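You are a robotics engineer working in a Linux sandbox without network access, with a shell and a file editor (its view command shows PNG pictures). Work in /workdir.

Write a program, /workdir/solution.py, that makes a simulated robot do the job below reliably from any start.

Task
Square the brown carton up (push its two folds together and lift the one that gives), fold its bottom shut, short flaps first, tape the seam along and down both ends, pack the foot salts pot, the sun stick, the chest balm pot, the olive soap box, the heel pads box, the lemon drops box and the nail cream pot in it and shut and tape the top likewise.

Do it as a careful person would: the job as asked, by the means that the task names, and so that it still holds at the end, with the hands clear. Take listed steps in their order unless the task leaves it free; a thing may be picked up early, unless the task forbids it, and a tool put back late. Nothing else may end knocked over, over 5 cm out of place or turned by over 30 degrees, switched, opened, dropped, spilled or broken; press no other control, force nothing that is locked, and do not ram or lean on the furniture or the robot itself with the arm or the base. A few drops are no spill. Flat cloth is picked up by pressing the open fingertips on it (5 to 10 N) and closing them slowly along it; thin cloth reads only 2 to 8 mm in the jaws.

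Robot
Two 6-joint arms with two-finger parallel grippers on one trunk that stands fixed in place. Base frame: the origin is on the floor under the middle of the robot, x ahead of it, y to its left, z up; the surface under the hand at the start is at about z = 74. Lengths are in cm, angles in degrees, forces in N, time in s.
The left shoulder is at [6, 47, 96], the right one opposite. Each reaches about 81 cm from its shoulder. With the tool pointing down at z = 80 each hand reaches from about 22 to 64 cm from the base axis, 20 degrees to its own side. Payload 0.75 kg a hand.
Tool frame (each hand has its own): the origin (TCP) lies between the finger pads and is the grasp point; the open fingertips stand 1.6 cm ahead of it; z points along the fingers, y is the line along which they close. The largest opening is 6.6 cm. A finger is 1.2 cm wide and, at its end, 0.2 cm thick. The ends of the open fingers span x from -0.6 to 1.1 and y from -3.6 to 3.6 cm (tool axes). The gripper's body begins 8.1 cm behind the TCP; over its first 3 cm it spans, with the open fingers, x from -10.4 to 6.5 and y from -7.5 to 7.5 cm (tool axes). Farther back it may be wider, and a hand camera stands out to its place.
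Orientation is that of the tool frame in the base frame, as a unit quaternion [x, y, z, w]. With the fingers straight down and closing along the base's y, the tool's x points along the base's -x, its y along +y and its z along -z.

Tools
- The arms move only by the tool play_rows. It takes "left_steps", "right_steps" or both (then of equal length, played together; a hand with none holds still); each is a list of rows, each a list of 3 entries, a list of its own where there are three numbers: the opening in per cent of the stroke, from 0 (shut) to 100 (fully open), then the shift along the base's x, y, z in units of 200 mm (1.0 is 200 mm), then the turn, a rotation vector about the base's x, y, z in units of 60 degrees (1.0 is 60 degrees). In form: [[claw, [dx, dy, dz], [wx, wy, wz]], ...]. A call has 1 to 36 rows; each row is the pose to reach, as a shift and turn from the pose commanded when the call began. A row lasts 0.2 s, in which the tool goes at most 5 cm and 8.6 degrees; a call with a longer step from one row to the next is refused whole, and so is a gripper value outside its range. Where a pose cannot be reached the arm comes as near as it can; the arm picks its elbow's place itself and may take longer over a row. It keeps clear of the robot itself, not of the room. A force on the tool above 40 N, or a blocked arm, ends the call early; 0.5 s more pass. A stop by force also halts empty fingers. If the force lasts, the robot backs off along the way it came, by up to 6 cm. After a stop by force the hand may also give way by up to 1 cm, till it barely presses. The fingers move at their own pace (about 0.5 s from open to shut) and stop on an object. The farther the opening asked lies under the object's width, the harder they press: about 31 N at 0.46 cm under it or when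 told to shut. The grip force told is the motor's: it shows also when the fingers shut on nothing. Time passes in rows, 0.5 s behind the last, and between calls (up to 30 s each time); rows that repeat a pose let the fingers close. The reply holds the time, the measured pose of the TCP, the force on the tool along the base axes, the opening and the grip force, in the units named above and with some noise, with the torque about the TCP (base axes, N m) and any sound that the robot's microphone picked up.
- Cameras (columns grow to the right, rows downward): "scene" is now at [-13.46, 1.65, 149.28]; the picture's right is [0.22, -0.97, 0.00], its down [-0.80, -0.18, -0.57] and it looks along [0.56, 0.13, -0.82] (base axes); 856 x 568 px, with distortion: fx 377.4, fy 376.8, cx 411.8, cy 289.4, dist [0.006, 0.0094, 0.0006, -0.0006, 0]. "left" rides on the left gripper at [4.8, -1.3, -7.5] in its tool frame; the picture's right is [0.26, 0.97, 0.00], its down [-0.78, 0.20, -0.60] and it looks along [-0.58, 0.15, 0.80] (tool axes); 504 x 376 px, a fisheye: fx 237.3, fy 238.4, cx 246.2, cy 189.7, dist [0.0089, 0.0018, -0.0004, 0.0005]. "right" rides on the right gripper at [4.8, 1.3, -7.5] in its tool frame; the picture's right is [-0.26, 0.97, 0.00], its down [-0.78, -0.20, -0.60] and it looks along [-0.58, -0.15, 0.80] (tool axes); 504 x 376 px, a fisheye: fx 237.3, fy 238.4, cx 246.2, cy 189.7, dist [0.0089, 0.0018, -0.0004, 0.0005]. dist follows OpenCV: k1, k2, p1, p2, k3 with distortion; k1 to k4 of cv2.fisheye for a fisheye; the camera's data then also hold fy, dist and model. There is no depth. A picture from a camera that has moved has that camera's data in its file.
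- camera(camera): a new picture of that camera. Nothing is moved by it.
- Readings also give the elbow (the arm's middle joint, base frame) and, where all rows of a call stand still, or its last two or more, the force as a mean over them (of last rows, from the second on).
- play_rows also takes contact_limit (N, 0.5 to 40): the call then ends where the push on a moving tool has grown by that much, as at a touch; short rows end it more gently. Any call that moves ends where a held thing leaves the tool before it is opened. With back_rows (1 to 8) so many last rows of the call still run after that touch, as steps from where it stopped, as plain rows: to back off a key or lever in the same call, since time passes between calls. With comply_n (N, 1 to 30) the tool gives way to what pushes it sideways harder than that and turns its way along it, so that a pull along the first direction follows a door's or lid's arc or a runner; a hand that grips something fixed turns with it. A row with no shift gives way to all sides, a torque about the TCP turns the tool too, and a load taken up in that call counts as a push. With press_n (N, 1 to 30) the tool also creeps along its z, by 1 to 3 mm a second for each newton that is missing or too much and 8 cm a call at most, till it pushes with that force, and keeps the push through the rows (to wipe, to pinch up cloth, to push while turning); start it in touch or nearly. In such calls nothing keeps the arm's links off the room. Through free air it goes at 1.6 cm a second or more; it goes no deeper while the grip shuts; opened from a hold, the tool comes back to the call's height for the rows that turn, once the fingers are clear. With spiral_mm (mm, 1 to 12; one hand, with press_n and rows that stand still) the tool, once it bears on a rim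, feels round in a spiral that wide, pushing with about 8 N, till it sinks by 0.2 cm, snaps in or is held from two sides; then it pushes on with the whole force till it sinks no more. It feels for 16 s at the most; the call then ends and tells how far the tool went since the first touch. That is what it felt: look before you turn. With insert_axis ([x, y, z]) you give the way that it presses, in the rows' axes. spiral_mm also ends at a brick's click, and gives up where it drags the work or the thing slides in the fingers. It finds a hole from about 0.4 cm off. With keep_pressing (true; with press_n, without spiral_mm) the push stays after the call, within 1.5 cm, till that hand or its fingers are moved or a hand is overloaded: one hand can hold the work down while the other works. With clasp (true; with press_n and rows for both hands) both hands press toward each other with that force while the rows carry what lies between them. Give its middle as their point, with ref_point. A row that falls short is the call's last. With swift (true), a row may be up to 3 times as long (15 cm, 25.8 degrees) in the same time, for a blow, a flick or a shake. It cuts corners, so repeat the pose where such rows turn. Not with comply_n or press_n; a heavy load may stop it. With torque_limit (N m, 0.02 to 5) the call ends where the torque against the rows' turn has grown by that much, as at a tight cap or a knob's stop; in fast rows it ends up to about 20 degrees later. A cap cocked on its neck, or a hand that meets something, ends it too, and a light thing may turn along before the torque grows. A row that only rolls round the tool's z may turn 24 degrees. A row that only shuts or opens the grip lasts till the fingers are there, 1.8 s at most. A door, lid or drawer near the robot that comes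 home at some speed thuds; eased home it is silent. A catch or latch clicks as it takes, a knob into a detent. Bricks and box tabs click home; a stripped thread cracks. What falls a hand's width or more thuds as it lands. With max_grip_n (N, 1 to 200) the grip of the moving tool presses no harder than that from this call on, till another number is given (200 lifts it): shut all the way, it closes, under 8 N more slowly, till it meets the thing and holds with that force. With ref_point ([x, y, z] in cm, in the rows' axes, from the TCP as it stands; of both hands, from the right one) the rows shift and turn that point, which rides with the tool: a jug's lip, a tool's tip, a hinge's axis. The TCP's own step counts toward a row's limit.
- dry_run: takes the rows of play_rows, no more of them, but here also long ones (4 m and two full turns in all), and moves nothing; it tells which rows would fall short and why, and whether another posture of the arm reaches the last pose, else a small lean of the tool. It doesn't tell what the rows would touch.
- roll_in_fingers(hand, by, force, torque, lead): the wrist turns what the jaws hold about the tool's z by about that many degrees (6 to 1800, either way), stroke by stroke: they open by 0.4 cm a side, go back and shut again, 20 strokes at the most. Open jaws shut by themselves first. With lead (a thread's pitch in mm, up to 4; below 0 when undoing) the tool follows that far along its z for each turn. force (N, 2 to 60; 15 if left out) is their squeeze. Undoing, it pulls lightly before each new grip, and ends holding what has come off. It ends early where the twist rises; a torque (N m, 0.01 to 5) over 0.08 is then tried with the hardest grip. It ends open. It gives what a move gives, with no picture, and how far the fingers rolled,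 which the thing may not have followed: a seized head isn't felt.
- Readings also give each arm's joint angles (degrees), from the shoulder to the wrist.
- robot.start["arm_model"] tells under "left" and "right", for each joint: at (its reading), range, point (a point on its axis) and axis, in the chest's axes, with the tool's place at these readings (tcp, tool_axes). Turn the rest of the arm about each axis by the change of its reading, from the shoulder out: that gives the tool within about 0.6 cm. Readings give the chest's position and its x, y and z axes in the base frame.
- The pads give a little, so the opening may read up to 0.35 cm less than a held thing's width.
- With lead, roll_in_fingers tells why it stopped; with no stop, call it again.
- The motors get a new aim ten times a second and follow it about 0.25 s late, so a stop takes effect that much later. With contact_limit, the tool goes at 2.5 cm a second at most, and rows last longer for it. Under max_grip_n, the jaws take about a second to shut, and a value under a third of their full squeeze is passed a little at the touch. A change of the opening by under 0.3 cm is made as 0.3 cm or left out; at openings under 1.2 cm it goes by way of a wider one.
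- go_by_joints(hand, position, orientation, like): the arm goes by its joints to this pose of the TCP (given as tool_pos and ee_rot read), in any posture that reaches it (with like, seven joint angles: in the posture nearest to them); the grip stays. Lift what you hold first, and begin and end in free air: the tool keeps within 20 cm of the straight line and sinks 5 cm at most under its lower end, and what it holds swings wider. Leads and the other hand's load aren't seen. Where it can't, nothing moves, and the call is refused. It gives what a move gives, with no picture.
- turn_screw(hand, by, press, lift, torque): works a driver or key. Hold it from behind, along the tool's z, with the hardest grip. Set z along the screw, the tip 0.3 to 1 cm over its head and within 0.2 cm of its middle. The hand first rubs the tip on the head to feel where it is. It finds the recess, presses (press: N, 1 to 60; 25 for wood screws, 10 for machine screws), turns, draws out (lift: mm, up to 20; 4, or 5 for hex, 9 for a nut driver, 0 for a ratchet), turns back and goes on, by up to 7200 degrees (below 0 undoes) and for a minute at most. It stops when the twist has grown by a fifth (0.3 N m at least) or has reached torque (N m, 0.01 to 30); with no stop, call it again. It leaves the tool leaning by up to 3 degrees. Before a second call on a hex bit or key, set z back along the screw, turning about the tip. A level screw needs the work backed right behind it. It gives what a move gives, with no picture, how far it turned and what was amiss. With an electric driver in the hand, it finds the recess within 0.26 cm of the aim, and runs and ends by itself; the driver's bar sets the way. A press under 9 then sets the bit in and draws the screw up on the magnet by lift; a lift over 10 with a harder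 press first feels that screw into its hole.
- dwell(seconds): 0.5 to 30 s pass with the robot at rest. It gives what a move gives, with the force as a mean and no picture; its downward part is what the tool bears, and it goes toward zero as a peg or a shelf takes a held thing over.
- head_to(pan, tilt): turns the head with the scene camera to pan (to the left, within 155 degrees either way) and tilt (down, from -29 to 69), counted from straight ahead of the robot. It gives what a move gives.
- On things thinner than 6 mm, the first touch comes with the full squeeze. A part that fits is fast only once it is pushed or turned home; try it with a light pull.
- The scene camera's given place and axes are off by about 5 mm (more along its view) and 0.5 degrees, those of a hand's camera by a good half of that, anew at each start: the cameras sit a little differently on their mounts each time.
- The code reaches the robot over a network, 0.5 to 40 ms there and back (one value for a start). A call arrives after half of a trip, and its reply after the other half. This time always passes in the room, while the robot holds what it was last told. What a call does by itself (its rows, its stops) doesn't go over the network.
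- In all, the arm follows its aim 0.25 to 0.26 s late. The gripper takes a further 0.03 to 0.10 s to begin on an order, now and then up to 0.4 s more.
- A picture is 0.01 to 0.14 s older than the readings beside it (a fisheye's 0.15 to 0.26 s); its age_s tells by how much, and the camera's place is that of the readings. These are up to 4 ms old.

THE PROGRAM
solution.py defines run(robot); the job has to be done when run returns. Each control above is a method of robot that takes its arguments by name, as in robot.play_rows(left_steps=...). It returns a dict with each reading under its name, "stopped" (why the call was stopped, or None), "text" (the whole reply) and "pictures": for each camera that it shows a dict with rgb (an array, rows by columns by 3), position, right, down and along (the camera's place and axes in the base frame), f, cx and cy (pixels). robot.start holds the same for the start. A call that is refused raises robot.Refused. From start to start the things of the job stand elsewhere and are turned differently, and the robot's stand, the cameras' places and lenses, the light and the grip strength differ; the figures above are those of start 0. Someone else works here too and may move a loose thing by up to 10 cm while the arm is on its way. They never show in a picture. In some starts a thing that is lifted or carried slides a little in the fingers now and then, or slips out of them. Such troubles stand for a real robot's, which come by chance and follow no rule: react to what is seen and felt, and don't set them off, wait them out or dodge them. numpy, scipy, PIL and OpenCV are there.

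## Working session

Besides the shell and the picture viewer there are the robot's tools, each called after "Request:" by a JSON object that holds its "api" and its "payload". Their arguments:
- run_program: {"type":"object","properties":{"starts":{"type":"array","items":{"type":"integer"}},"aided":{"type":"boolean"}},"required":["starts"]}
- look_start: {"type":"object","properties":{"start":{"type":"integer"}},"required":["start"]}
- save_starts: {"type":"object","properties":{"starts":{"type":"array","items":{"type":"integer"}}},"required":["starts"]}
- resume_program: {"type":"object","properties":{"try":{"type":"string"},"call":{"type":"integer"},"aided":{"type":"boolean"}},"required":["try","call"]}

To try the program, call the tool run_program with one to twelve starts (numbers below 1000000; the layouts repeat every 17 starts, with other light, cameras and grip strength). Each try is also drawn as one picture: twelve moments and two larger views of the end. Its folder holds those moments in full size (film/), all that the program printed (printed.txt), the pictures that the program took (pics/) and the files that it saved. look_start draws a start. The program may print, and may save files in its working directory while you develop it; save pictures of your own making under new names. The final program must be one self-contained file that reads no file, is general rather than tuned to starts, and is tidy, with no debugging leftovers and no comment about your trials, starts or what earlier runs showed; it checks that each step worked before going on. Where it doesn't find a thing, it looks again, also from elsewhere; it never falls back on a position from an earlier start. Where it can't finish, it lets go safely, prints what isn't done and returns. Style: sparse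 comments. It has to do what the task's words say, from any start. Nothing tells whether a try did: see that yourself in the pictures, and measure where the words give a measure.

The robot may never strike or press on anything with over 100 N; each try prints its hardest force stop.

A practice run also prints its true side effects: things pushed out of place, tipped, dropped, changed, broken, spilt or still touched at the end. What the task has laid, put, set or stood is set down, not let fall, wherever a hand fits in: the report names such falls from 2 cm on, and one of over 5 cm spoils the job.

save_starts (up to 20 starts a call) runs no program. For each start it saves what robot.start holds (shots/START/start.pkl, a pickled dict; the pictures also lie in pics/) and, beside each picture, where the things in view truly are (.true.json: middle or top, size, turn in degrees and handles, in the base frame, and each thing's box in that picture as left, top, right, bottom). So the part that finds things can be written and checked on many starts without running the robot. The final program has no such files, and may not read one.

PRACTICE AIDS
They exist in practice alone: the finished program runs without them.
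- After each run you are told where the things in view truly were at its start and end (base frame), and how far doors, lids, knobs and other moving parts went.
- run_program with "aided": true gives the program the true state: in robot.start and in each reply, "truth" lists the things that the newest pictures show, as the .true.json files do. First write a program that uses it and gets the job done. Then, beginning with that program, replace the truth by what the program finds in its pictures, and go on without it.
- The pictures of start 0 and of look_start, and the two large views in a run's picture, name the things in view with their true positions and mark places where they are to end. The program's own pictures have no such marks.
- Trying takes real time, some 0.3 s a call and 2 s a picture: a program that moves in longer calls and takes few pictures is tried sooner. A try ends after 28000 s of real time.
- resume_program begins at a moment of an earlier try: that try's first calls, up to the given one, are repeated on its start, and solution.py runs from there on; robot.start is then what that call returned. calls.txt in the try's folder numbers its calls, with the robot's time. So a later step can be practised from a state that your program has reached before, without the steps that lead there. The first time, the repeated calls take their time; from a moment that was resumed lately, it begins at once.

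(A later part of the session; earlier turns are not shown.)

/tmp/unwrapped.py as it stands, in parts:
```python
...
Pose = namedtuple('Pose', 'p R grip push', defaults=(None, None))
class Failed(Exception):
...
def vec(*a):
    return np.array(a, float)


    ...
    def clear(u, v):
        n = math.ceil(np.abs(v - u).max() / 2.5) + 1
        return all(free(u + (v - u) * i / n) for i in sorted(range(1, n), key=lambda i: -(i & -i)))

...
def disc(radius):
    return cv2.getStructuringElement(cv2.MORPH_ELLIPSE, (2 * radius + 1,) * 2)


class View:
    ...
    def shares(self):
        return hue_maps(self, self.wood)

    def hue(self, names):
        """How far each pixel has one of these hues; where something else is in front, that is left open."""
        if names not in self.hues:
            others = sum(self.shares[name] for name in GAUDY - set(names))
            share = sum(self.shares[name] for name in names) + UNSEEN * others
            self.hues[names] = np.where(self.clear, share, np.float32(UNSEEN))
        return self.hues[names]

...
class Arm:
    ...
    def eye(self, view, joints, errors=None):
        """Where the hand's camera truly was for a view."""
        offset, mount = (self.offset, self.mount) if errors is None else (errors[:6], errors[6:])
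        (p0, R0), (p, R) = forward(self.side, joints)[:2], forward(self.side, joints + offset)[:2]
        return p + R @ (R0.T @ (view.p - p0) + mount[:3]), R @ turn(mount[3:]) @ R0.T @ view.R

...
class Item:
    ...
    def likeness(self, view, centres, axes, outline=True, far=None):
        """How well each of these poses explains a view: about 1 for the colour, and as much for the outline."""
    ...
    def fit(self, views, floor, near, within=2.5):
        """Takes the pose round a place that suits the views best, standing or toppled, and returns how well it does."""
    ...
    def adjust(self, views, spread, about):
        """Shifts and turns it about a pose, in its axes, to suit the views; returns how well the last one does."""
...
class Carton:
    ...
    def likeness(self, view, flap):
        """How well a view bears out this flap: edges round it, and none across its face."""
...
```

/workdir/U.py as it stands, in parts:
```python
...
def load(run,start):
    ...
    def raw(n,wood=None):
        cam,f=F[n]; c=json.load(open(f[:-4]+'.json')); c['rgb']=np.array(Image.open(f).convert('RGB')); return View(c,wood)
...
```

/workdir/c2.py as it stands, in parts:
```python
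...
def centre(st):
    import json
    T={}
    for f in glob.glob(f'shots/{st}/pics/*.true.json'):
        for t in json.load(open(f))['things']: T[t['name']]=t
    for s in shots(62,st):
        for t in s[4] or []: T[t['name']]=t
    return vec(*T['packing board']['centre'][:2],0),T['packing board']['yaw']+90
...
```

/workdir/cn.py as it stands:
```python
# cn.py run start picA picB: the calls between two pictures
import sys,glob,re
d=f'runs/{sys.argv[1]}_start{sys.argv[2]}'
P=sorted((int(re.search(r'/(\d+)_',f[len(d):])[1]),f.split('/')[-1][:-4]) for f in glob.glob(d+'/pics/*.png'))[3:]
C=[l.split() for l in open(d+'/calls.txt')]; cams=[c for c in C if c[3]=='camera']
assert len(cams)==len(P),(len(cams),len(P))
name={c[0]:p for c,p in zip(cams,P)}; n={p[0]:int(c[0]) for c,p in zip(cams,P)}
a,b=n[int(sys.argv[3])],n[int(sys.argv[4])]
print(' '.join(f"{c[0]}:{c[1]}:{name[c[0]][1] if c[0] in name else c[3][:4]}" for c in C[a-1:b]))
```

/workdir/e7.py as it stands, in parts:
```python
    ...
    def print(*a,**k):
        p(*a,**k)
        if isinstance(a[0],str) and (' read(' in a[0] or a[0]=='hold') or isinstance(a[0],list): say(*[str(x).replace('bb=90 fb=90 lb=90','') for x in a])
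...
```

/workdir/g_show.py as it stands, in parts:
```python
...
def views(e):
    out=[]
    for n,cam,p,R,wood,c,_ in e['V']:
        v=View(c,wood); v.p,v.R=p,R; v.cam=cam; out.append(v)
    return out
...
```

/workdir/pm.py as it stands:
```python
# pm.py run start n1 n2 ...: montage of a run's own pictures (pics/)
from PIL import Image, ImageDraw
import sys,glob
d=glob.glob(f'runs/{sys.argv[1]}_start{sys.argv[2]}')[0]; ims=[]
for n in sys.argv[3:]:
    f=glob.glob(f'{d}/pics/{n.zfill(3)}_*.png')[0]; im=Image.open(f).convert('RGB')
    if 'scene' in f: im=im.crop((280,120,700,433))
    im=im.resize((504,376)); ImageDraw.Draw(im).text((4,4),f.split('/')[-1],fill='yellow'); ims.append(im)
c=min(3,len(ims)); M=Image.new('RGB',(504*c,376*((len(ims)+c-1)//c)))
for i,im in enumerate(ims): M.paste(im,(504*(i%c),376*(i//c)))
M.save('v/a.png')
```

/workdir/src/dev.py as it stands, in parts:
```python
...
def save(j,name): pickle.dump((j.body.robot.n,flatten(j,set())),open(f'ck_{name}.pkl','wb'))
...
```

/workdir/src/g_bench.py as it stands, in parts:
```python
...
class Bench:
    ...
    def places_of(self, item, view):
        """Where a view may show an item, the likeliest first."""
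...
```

View /workdir/v/a.png

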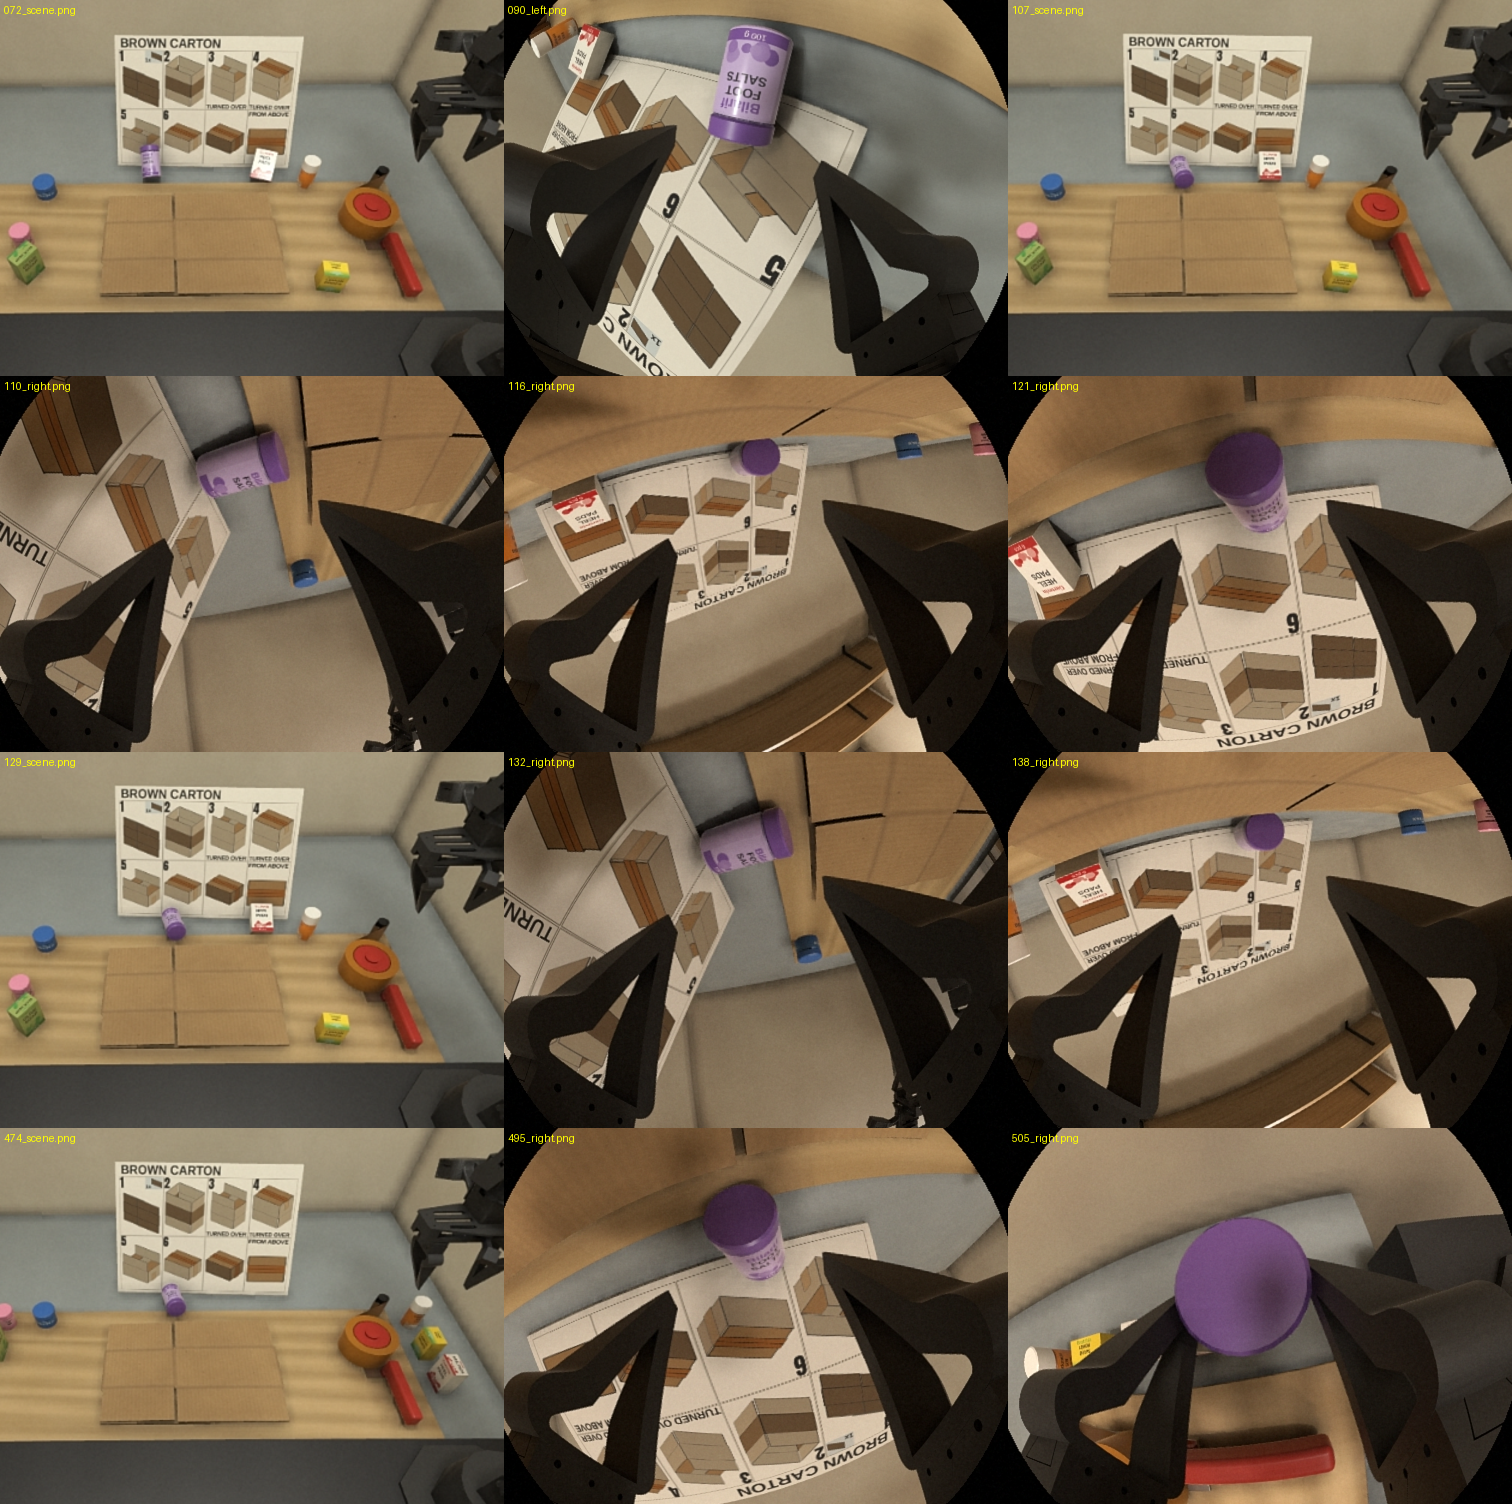

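```bash
cd /workdir && grep -n "def " src/g_bench.py && sed -n '/def note/,/def see_carton/p' src/g_bench.py | head -120
```

```text
11:    def __init__(self, robot):
19:    def park(self, *arms):
27:    def get_ready(self):
55:    def note_flat(self, flat):
59:    def note_gun(self, gun, views=()):
66:    def floor(self, points):
75:    def look(self, arm=None):
80:    def peek(self, arm, point, views=(), distance=15, side=(0, 0, 0)):
98:    def arm_for(self, point):
101:    def note(self, item):
104:    def places_of(self, item, view):
114:    def take_stock(self):
126:    def outlooks(self, lost_at):
140:    def seek_gun(self):
154:    def inspect(self, item, view):
171:    def find(self, item):
    def note_flat(self, flat):
        self.flat = flat
        self.body.things['carton'] = Block(vec(*flat[:2], BOARD), rz(flat[2]), vec(12.8, 18.6, 1.4))

    def note_gun(self, gun, views=()):
        self.gun, self.gun_views = gun, views if gun else ()
        for name in GUN_PARTS:
            self.body.things.pop(name, None)
        if gun:
            self.body.things.update(gun_blocks(gun))  #D gunseen(self)

    def floor(self, points):
        """The height of what bears a thing under each point."""
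        sheet = self.body.things['sheet']
        on_board = (np.abs((points[..., :2] - self.board[:2]) @ rz(self.board[2])[:2, :2]) < (17, 47)).all(-1)
        depth, across, _ = np.moveaxis((points - sheet.centre) @ sheet.axes, -1, 0)
        slope = np.where(np.abs(across) < sheet.half[1], points[..., 2] - (depth + sheet.half[0]) / sheet.axes[2, 0], 0)
        inside = self.carton.encloses(points) if self.carton else False
        return np.maximum(np.where(inside, CARTON_FLOOR, np.where(on_board, BOARD, TABLE)), slope)

    def look(self, arm=None):
        view = self.body.look(arm)
        view.hide(*(block for name, block in self.body.things.items() if name in GUN_PARTS))
        return view

    def peek(self, arm, point, views=(), distance=15, side=(0, 0, 0)):
        """A hand's view of a point, from that side, or from another than these views, with nothing in between."""
        blocks, options = self.body.obstacles(), []
        screens = [block for block in self.body.things.values() if gap(vec((*point, 2)), [block]) > 0]
        for heading, tilt, far in itertools.product(range(-150, 151, 30), (10, 30, 50, 70), (0, 8)):
            R = rz(heading) @ ry(-tilt) @ DOWN
            pose = Pose(point + R @ (max(0, distance - 17), 0, -distance - far), R, STROKE)
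            sight = unit(point - pose.p - R @ (4.8, 0, -7.5))
            alike = sum(max(0, unit(point - view.p) @ sight - .6) for view in views) + sight @ side
            screened = gap(np.linspace((*point, 1), (*point - 24 * sight, 1), 13), screens) < 0
            cost = 400 * alike + 200 * screened + 5 * far + tilt / 3
            options += [(cost + np.abs(q - arm.q).max() / 3, q) for q in arm.postures(pose, 8)]
        for _, q in sorted(options, key=lambda option: option[0]):
            if gap(arm.balls(q), blocks) > 3:
                self.body.travel(arm, arm.pose_at(q)._replace(grip=STROKE))
                return self.look(arm)
        raise Failed(f'the {arm.side} hand gets no view of {point.round()}')

    def arm_for(self, point):
        return self.left if point[1] > 0 else self.right

    def note(self, item):
        self.body.things[item.name] = item.block()

    def places_of(self, item, view):
        """Where a view may show an item, the likeliest first."""
        found = [(item.fit([view], self.floor, place), item.centre, item.axes) for place in item.likely_places(view, self.floor)]
        taken, places = [other.centre for other in self.items if other.known and other is not item], []
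        for score, centre, axes in sorted(found, key=lambda entry: -entry[0]):
            if score > .5 and centre[2] < 88 and all(math.dist(centre, place) > 3 for place in taken):
                taken.append(centre)
                places.append((centre, axes))
        return places

    def take_stock(self):
        """Notes where the head's camera shows the goods that are not yet known, or no longer where they were."""
        self.park(self.left, self.right)
        scene = self.look()
        for item in self.items:
            if item.known and not (self.carton and self.carton.encloses(item.centre)) and not item.shows_near(scene):
                item.lose(item.centre)
        for item in sorted(self.items, key=lambda item: item.mark not in GAUDY):
            for item.centre, item.axes in () if item.known else self.places_of(item, scene)[:1]:
                item.views = [scene]
                self.note(item)

    def outlooks(self, lost_at):
        """Views of where a thing was lost, then of the whole bench: the head's, then the hands'."""
        if lost_at is not None:
            self.park(self.body.other(self.arm_for(lost_at)))
            with contextlib.suppress(Failed):
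                yield self.peek(self.arm_for(lost_at), lost_at, distance=20)
        self.park(self.left, self.right)
        yield self.look()
        for arm in (self.left, self.right):
            for x, y in ((58, 14), (55, 34), (36, 36), (30, 10)):
                with contextlib.suppress(Failed):
                    yield self.peek(arm, vec(x, self.board[1] + y * arm.sign, 77), distance=22)
            self.park(arm)

    def seek_gun(self):
        """Unless the gun plainly lies flat and has not been moved yet, a hand takes two closer looks at it."""
        for view in self.outlooks(None):
            views = [view]
            while True:
                gun, trust = find_gun(views, self.floor, self.body.things['carton'])
                if trust > 1 and (len(views) > 2 or (gun.R[2, 2] == 1 and not self.gun_home)):
                    self.note_gun(gun, views[1:] if self.gun_home and astray(gun, self.gun_home) > .8 else ())
                    return
                if trust < .6 or len(views) > 2:
                    break
                views.append(self.peek(self.right, on_gun(gun, GUN_MIDDLE), views, 24))
        raise Failed('the tape gun is not to be found')

    def inspect(self, item, view):
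        """Takes a close look where a view has shown an item; says whether it is there."""
        place, views = item.centre, [view]
        arm = self.arm_for(place)
        self.note(item)
        self.park(self.body.other(arm))
        for _ in range(2):
            views.append(self.peek(arm, place, views))
            score = item.fit(views, self.floor, place)
            if item.tilt < 1 and score > 1:
                break
        self.note(item)
        in_sight = np.mean([item.in_sight(view) for view in views])
        item.known = score > .7 * in_sight and any(item.shows_in(view) for view in views[1:])
        item.views = views if item.known else []
        return item.known

    def find(self, item):
        likeliest = self.body.things.get(item.name)
        if item.views and self.inspect(item, item.views[0]):
            return
```

```bash
cd /workdir && cat > t87.py <<'E'
from U import *
j,V=load(166,87)
it=j.items[0]
for s,a,b,c in ((107,110,116,121),(129,132,138,144),(152,155,161,166),(291,294,299,306),(316,319,324,328),(483,486,491,495)):
    sc=V(s); it.known=False
    pl=j.places_of(it,sc); it.centre,it.axes=pl[0]; place=it.centre
    vs=[sc,V(a),V(b)]
    score=it.fit(vs,j.floor,place); it.views=vs
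    was=it.centre.copy(); ax=it.axes[:,2].copy(); v=V(c)
    before=it.likeness(v,it.centre[None],it.axes[None])[0]
    each=[round(float(it.likeness(w,it.centre[None],it.axes[None])[0]),2) for w in vs]
    k=copy.copy(it)
    s2=k.adjust(it.views[-1:]+[v],vec(.5,.5,.3,3,3,3),Pose(was,np.eye(3)))
    m=copy.copy(it); s3=m.fit(vs[1:]+[v],j.floor,was)
    print(s,'fit',round(score,2),each,was.round(1),ax.round(2),'| before',round(before,2),'track',round(s2,2),(k.centre-was).round(2),k.axes[:,2].round(2),'| refit',round(s3,2),m.centre.round(1),m.axes[:,2].round(2),round(float(m.likeness(v,m.centre[None],m.axes[None])[0]),2))
E
python t87.py
```

```text
   [2.45] [1.33] (30.2,-47.6,77.3) [np.float64(4.32), np.float64(4.28), np.float64(4.24), np.float64(3.85)]
  outline (42.6,-44.4,-0.1) 28.881491828306146
  outline (42.2,-44.0,0.2,0.1,2.3,0.2) 29.291970638337702
logger gunseen AttributeError("'Fake' object has no attribute 'T'")
107 fit 1.38 [1.83, 1.52, 1.02] [55.9 -3.2 76.6] [ 0.97  0.19 -0.17] | before 0.07 track 0.32 [ 0.58  0.55 -0.05] [ 0.96  0.2  -0.18] | refit 0.81 [55.8 -3.2 76.6] [ 0.96  0.22 -0.17] 0.14
129 fit 1.37 [1.83, 1.52, 0.99] [55.9 -3.2 76.6] [ 0.97  0.18 -0.16] | before 0.05 track 0.27 [0.37 0.47 0.04] [ 0.96  0.2  -0.18] | refit 0.78 [55.9 -3.1 76.6] [ 0.96  0.21 -0.17] 0.14
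152 fit 1.36 [1.85, 1.4, 1.08] [55.9 -3.1 76.6] [ 0.97  0.2  -0.16] | before 0.08 track 0.24 [ 0.43  0.35 -0.02] [ 0.96  0.2  -0.17] | refit 0.78 [55.8 -3.  76.7] [ 0.96  0.23 -0.15] 0.19
291 fit 1.16 [1.85, 1.9, -0.1] [56.  -3.1 76.5] [-0.97 -0.19  0.12] | before -0.7 track -0.69 [ 0.09  0.1  -0.14] [-0.96 -0.23  0.14] | refit 0.3 [55.8 -3.4 76.7] [ 0.98  0.18 -0.12] -0.7
316 fit 1.36 [1.84, 1.42, 1.06] [55.9 -3.1 76.6] [-0.97 -0.2   0.17] | before 0.08 track 0.24 [ 0.54  0.36 -0.03] [-0.97 -0.18  0.19] | refit 0.78 [55.9 -3.  76.6] [-0.96 -0.22  0.16] 0.14
483 fit 1.37 [1.85, 1.42, 1.07] [55.9 -3.1 76.6] [ 0.97  0.2  -0.16] | before 0.22 track 0.45 [ 0.81  0.53 -0.15] [ 0.96  0.18 -0.2 ] | refit 0.85 [55.8 -3.1 76.7] [ 0.96  0.24 -0.15] 0.38
```

```bash
cd /workdir && sed -n '/^class View/,/^def /p' src/*.py | head -110; cat > t87b.py <<'E'
from U import *
j,V=load(166,87)
it=j.items[0]
ims=[]
for n in (110,116,121,306):
    v=V(n); raw=np.array(Image.open(V.F[n][1]).convert('RGB'))
    h=(np.clip(v.hue(('purple',)),0,1)*255).astype(np.uint8)
    ims.append(np.vstack([raw,np.dstack([h]*3)]))
    if n==121:
        t=v.tone-j.body.wood['right']
        for p in ((235,70),(235,85),(235,105),(215,90),(255,90),(250,135)):
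            print(p,raw[p[1],p[0]],t[p[1],p[0]].round(2),v.clear[p[1],p[0]],{k:round(float(s[p[1],p[0]]),2) for k,s in v.shares.items() if s[p[1],p[0]]>.02})
Image.fromarray(np.hstack(ims)).save('v/a.png')
E
python t87b.py
```

```text
class View:
    def __init__(self, picture, wood=None):
        self.rgb, self.wood, self.hues = picture['rgb'], wood, {}
        self.p = vec(*picture['position'])
        self.R = upright(np.column_stack([picture[k] for k in ('right', 'down', 'along')]))
        self.focal = vec(picture['f'], picture['fy'])
        self.middle = vec(picture['cx'], picture['cy'])
        self.dist = vec(*picture['dist'])
        self.fisheye = picture['model'] == 'fisheye'
        level = np.log(cv2.GaussianBlur(self.rgb.astype(np.float32), (0, 0), .7) + 12)
        red, green, blue = np.moveaxis(level, -1, 0)
        self.tone = np.dstack([level.mean(2), 2 * (red - green), 1.5 * (green - blue)])
        greenish = self.tone[..., 2] - self.tone[..., 1] > .45
        dark = (self.rgb.max(2) < .36 * np.percentile(self.rgb.max(2), 90)) & ~greenish
        self.clear = 1 - cv2.dilate(cv2.morphologyEx(dark.astype(np.uint8), cv2.MORPH_OPEN, disc(5)), disc(3))

    def slopes(self):
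        dx, dy = (cv2.Sobel(self.tone, cv2.CV_32F, *order, scale=1 / 8) * self.clear[..., None] for order in ((1, 0), (0, 1)))
        return np.dstack([(dx * dx).sum(2), (dx * dy).sum(2), (dy * dy).sum(2)])

    def shares(self):
        return hue_maps(self, self.wood)

    def hue(self, names):
        """How far each pixel has one of these hues; where something else is in front, that is left open."""
        if names not in self.hues:
            others = sum(self.shares[name] for name in GAUDY - set(names))
            share = sum(self.shares[name] for name in names) + UNSEEN * others
            self.hues[names] = np.where(self.clear, share, np.float32(UNSEEN))
        return self.hues[names]

    def hide(self, *blocks):
        for block in blocks:
            corners = block.centre + (CUBE * block.half) @ block.axes.T
            if ((corners - self.p) @ self.R[:, 2] > 1).all():
                cv2.fillConvexPoly(self.clear, cv2.convexHull(self.project(corners).astype(np.int32)), 0)

    def nudged(self, error):
        return self.p + error[:3], turn(error[3:]) @ self.R

    def project(self, points, eye=None):
        p, R = eye or (self.p, self.R)
        x, y, z = np.moveaxis((np.asarray(points, float) - p) @ R, -1, 0)
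        k = self.dist
        if self.fisheye:
            r = np.hypot(x, y) + 1e-9
            t = np.arctan2(r, z)
            s = t * (1 + t ** 2 * (k[0] + t ** 2 * (k[1] + t ** 2 * (k[2] + t ** 2 * k[3])))) / r
            u, v = x * s, y * s
        else:
            x, y = x / np.maximum(z, 1e-3), y / np.maximum(z, 1e-3)
            r2 = np.minimum(x * x + y * y, 4)
            s = 1 + r2 * (k[0] + r2 * (k[1] + r2 * k[4]))
            u = x * s + 2 * k[2] * x * y + k[3] * (r2 + 2 * x * x)
            v = y * s + k[2] * (r2 + 2 * y * y) + 2 * k[3] * x * y
        return np.stack([u, v], -1) * self.focal + self.middle

    def rays(self, pixels):
        K = np.array([[self.focal[0], 0, self.middle[0]], [0, self.focal[1], self.middle[1]], [0, 0, 1]])
        undo = cv2.fisheye.undistortPoints if self.fisheye else cv2.undistortPoints
        flat = undo(np.asarray(pixels, float).reshape(-1, 1, 2), K, self.dist)[:, 0]
        return np.column_stack([flat, np.ones(len(flat))]) @ self.R.T


# ---------------------------------------------------------------- arms

LOW = vec(-175, -104, 14, -175, -105, -175)
HIGH = vec(175, 70, 178, 175, 126, 175)
FRICTION = vec(.13, .66, .38, .15, .18, .2)
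STIFFNESS = np.radians(vec(80, 220, 220, 55, 125, 9))
STROKE = 6.59
SPEED, SPIN = 3.5, 7.5
STRAIGHT_WRIST = 9
PICTURE_AGE = .3


def forward(side, q):
(235, 70) [58 34 56] [-0.76  0.38 -1.15] 0 {'purple': 1.0}
(235, 85) [57 33 54] [-0.79  0.39 -1.13] 0 {'purple': 1.0}
(235, 105) [60 36 57] [-0.74  0.37 -1.12] 0 {'purple': 0.99}
(215, 90) [52 30 45] [-0.88  0.38 -1.03] 0 {'purple': 0.94, 'pink': 0.06}
(255, 90) [64 38 62] [-0.67  0.38 -1.17] 0 {'purple': 1.0}
(250, 135) [97 68 82] [-0.22  0.11 -0.78] 1 {'purple': 0.94, 'pink': 0.05}
```

View /workdir/v/a.png

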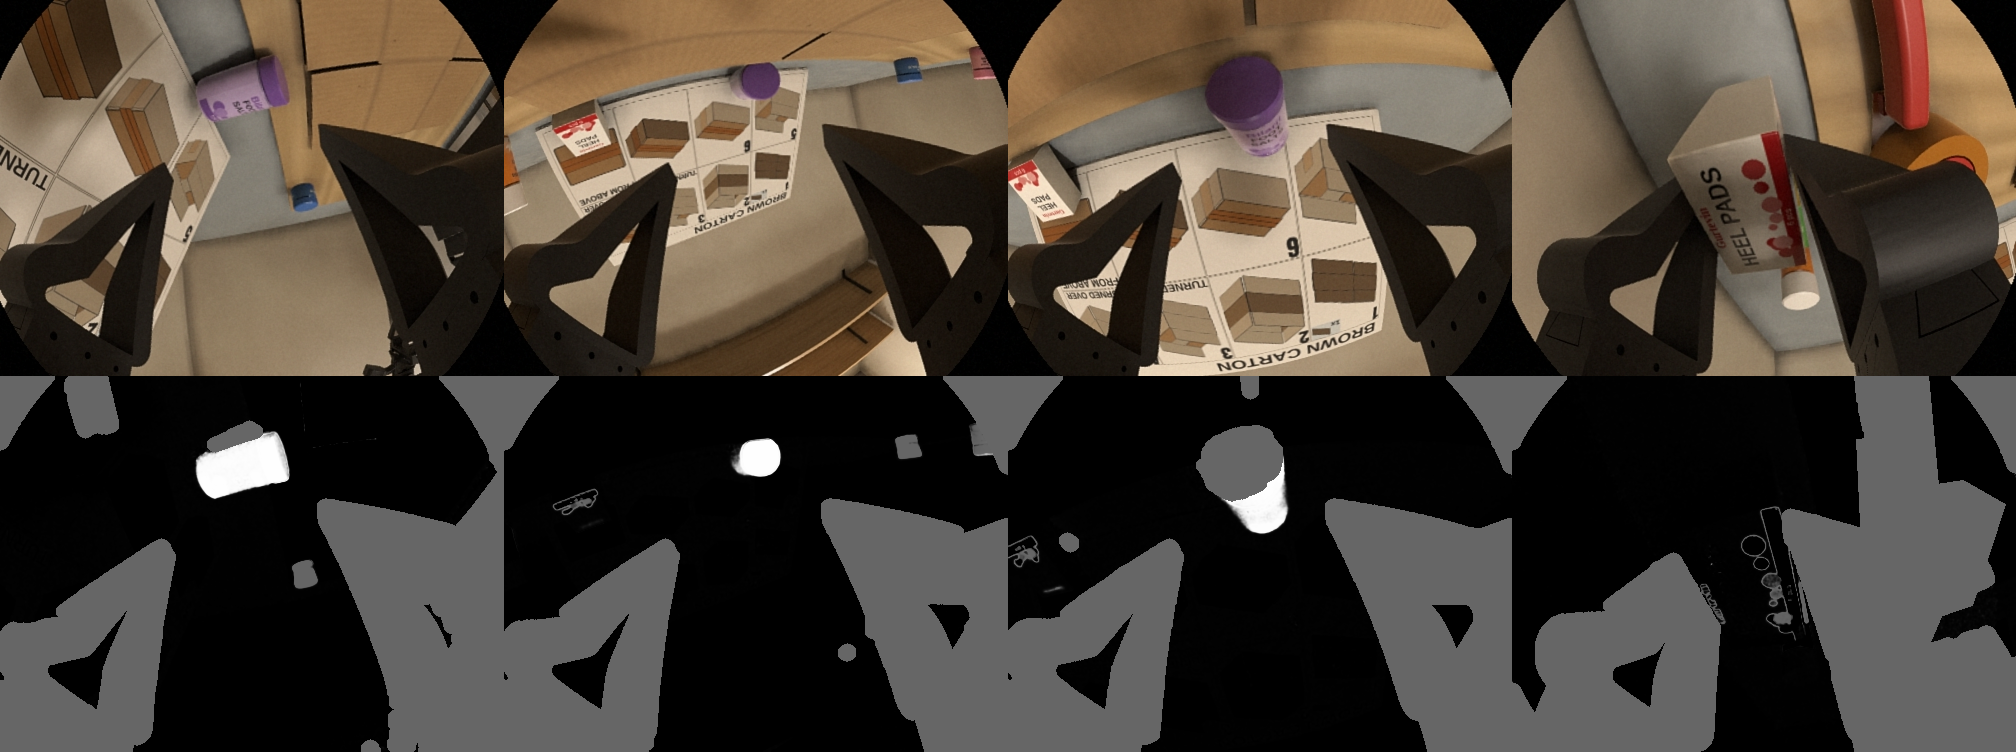

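```bash
cd /workdir && grep -n "\.clear\b" src/*.py; cat > t87c.py <<'E'
from L import *
import random
random.seed(1)
fs=[f for d in glob.glob('runs/16[0-6]_start*') for f in glob.glob(d+'/pics/*.png')]
random.shuffle(fs); out=[]
for f in fs[:700]:
    rgb=np.array(Image.open(f).convert('RGB'))
    level=np.log(cv2.GaussianBlur(rgb.astype(np.float32),(0,0),.7)+12); r,g,b=np.moveaxis(level,-1,0)
    t=1.5*(g-b)-2*(r-g)
    d0=(rgb.max(2)<.36*np.percentile(rgb.max(2),90))
    def cl(d): return cv2.dilate(cv2.morphologyEx(d.astype(np.uint8),cv2.MORPH_OPEN,disc(5)),disc(3))
    a=cl(d0&(t<.45)); b=cl(d0&(t<.45)&(t>-.9))
    out.append((int((a!=b).sum()),f,a!=b,rgb))
out.sort(key=lambda o:-o[0])
print([o[0] for o in out[:60]], sum(o[0]>0 for o in out))
ims=[]
for n,f,m,rgb in out[:24:2]:
    x=rgb.copy(); e=cv2.morphologyEx(m.astype(np.uint8),cv2.MORPH_GRADIENT,disc(3))>0; x[e]=(0,255,0); ims.append(cv2.resize(x,(400,298)))
Image.fromarray(np.vstack([np.hstack(ims[i:i+4]) for i in (0,4,8)])).save('v/b.png')
E
python t87c.py; ls runs/166_start91/pics/*.png | sed 's/.*\///' | sort -n | sed -n 18,75p | tr '\n' ' '
```

```text
src/b_space.py:117:        self.clear = 1 - cv2.dilate(cv2.morphologyEx(dark.astype(np.uint8), cv2.MORPH_OPEN, disc(5)), disc(3))
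src/b_space.py:121:        dx, dy = (cv2.Sobel(self.tone, cv2.CV_32F, *order, scale=1 / 8) * self.clear[..., None] for order in ((1, 0), (0, 1)))
src/b_space.py:133:            self.hues[names] = np.where(self.clear, share, np.float32(UNSEEN))
src/b_space.py:140:                cv2.fillConvexPoly(self.clear, cv2.convexHull(self.project(corners).astype(np.int32)), 0)
src/d_fit.py:31:    seen = cv2.remap(drawn.view.clear, grid, None, cv2.INTER_NEAREST).reshape(len(a), 8, -1)
src/e_calib.py:57:        steps += ((warmth[:, 1] - warmth[:, 0]) * sample(view.clear, pixels).min(1)).mean(0)
src/f_items.py:29:    return np.median(np.vstack([sample(view.tone, view.project(spots))[sample(view.clear, view.project(spots)) > 0]
src/f_items.py:125:        return sample(view.clear, view.project(self.centre + self.spots @ self.corners @ self.axes.T)).mean()
src/f_items.py:193:        marked = sample(cv2.blur(view.shares[self.mark] * view.clear, (21, 21)), view.project(spots))
src/f_jgun.py:77:    rng, reds = np.random.default_rng(0), [cv2.blur(view.shares['red'] * view.clear, (5, 5)) for view in views]
src/f_jgun.py:113:        red = view.clear & cv2.dilate(np.uint8(view.shares['red'] > .5), disc(4))
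src/f_jgun.py:115:        view.clear |= red
src/f_shell.py:89:        seen = ~hidden(face.reshape(-1, 3), view.p, self.panels).reshape(5, -1) * sample(view.clear, pixels)
src/f_shell.py:93:        expected = drawn.shown * sample(view.clear, drawn.pixels[:, 1])
src/f_shell.py:110:        orange, clear = sample(cv2.blur(view.tone, (3, 3)), pixels)[..., 1:].sum(2), sample(view.clear, pixels) > 0
[7808, 7671, 7414, 6161, 5757, 5583, 5495, 4899, 4822, 4229, 3569, 2487, 2166, 1354, 1018, 972, 935, 933, 874, 711, 672, 642, 605, 577, 563, 520, 501, 493, 478, 455, 435, 428, 413, 405, 381, 346, 342, 340, 335, 313, 312, 307, 294, 292, 252, 250, 248, 242, 240, 232, 230, 218, 217, 209, 209, 205, 204, 203, 182, 181] 198
062_right.png 071_scene.png 072_scene.png 076_right.png 077_right.png 082_right.png 094_scene.png 097_right.png 098_right.png 103_right.png 111_scene.png 114_right.png 115_right.png 120_right.png 128_right.png 142_left.png 146_left.png 153_left.png 161_left.png 164_left.png 171_left.png 180_left.png 187_left.png 197_right.png 200_right.png 204_right.png 212_right.png 224_left.png 230_left.png 236_left.png 247_right.png 251_right.png 259_right.png 270_left.png 275_left.png 281_left.png 290_scene.png 291_scene.png 298_scene.png 312_scene.png 313_left.png 314_right.png 326_scene.png 327_left.png 328_right.png 345_scene.png 346_left.png 347_right.png 364_scene.png 365_left.png 366_right.png 378_scene.png 379_left.png 380_right.png 397_scene.png 398_left.png 407_scene.png 408_left.png 
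```

View /workdir/v/b.png

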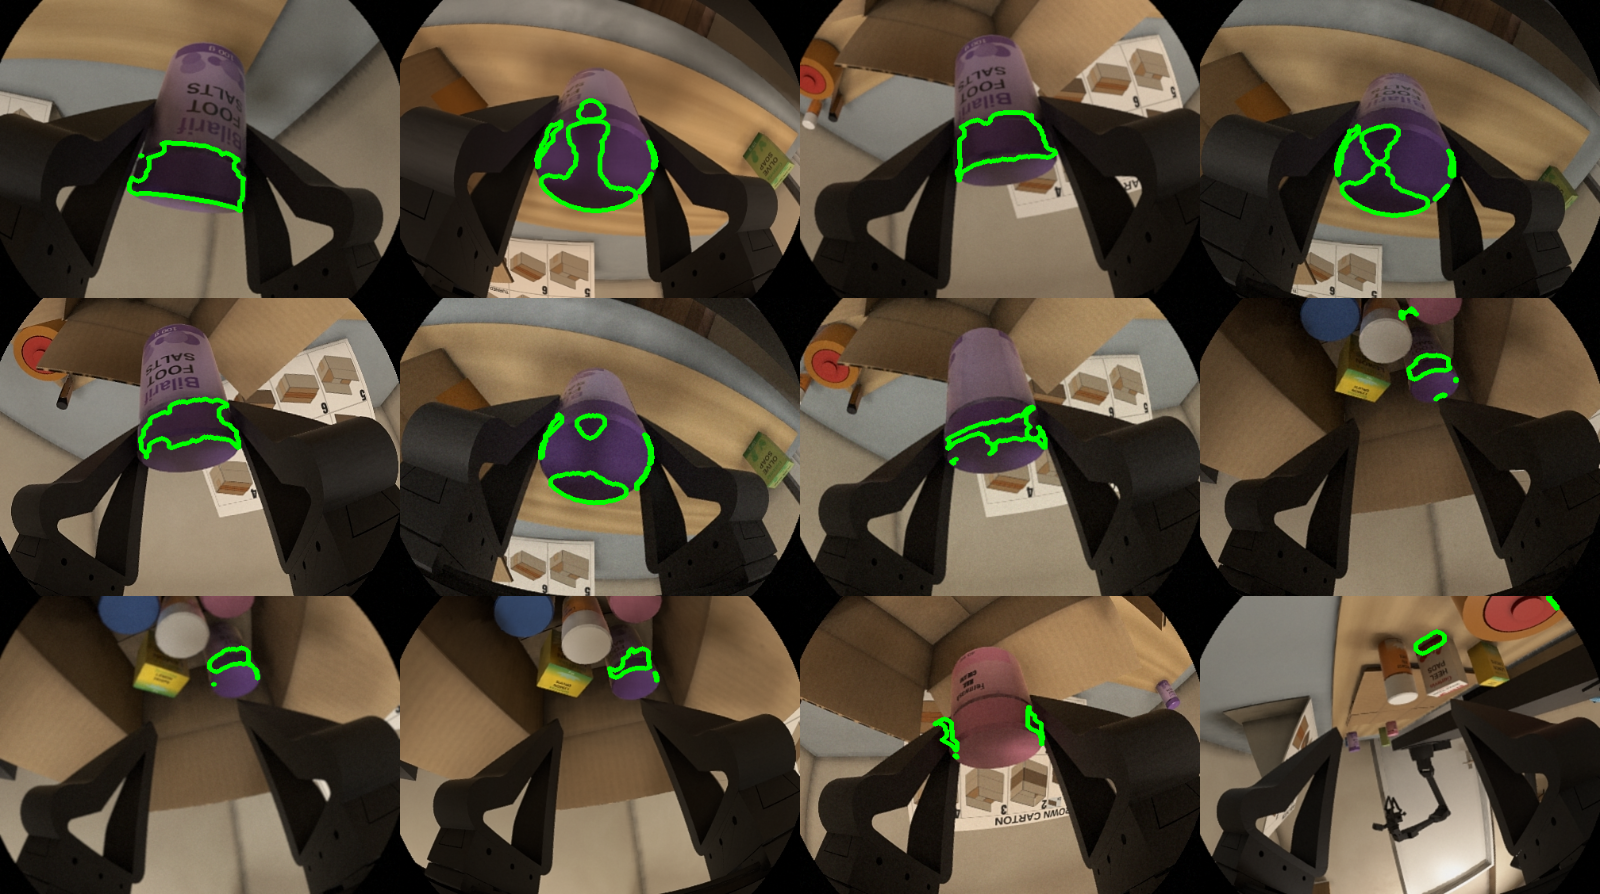

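```bash
cd /workdir && python pm.py 166 91 72 76 77 82 94 103 111 120 128; python cn.py 166 91 72 128; sed -n '/def move/,/def settle/p' src/c_arm.py | head -90
```

```text
60:93.2:072_scene 61:98.6:play 62:99.4:play 63:99.7:076_right 64:100.2:077_right 65:105.6:play 66:106.3:play 67:107.1:play 68:107.4:082_right 69:110.2:play 70:111.0:play 71:112.1:play 72:112.8:play 73:113.6:go_b 74:114.3:play 75:120.0:play 76:120.8:go_b 77:121.5:play 78:121.9:094_scene 79:126.7:play 80:127.5:play 81:127.8:097_right 82:128.3:098_right 83:131.9:play 84:132.7:play 85:133.4:play 86:133.7:103_right 87:136.5:play 88:137.2:play 89:138.3:play 90:141.7:play 91:142.4:go_b 92:143.1:play 93:143.5:111_scene 94:148.4:play 95:149.1:play 96:149.4:114_right 97:149.9:115_right 98:153.6:play 99:154.3:play 100:155.1:play 101:155.4:120_right 102:157.9:play 103:158.7:play 104:161.9:play 105:163.0:play 106:169.7:play 107:170.4:play 108:170.7:128_right
    def move(self, arm, way, **how):
        return self.go(**{arm.side: way}, **how)

    def grip(self, arm, opening, options=None):
        """Moves the fingers only, and waits till they are there."""
        arm.grip, arm.aim = opening, arm.aim._replace(grip=opening)
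        self.play([{arm.side: arm.sent._replace(grip=opening)}] * 2, options or {})

    def play(self, rows, options):
        steps = {}
        for side in rows[0]:
            sent = self.arms[side].sent
            steps[side + '_steps'] = [[float(np.clip(100 * r[side].grip / STROKE, 0, 100)),
                                       ((r[side].p - sent.p) / 20).tolist(),
                                       (turn_of(r[side].R @ sent.R.T) / 60).tolist()] for r in rows]
        try:
            reply = self.robot.play_rows(**steps, **options)
        except self.robot.Refused as refusal:
            for side in rows[0]:
                self.arms[side].restart()
            raise Failed(f'a move was refused ({refusal})') from refusal
        if not self.take(reply):
            return False
        short = [int(row) for key in reply if 'out of reach' in key for row in re.findall(r'\d+', str(reply[key]))[:1]]
        for side, row in rows[min(short, default=len(rows)) - 1].items():
            if short:
                self.arms[side].restart()
            self.arms[side].sent = row
        return not short

    def settle(self, *arms, within=.2):
```

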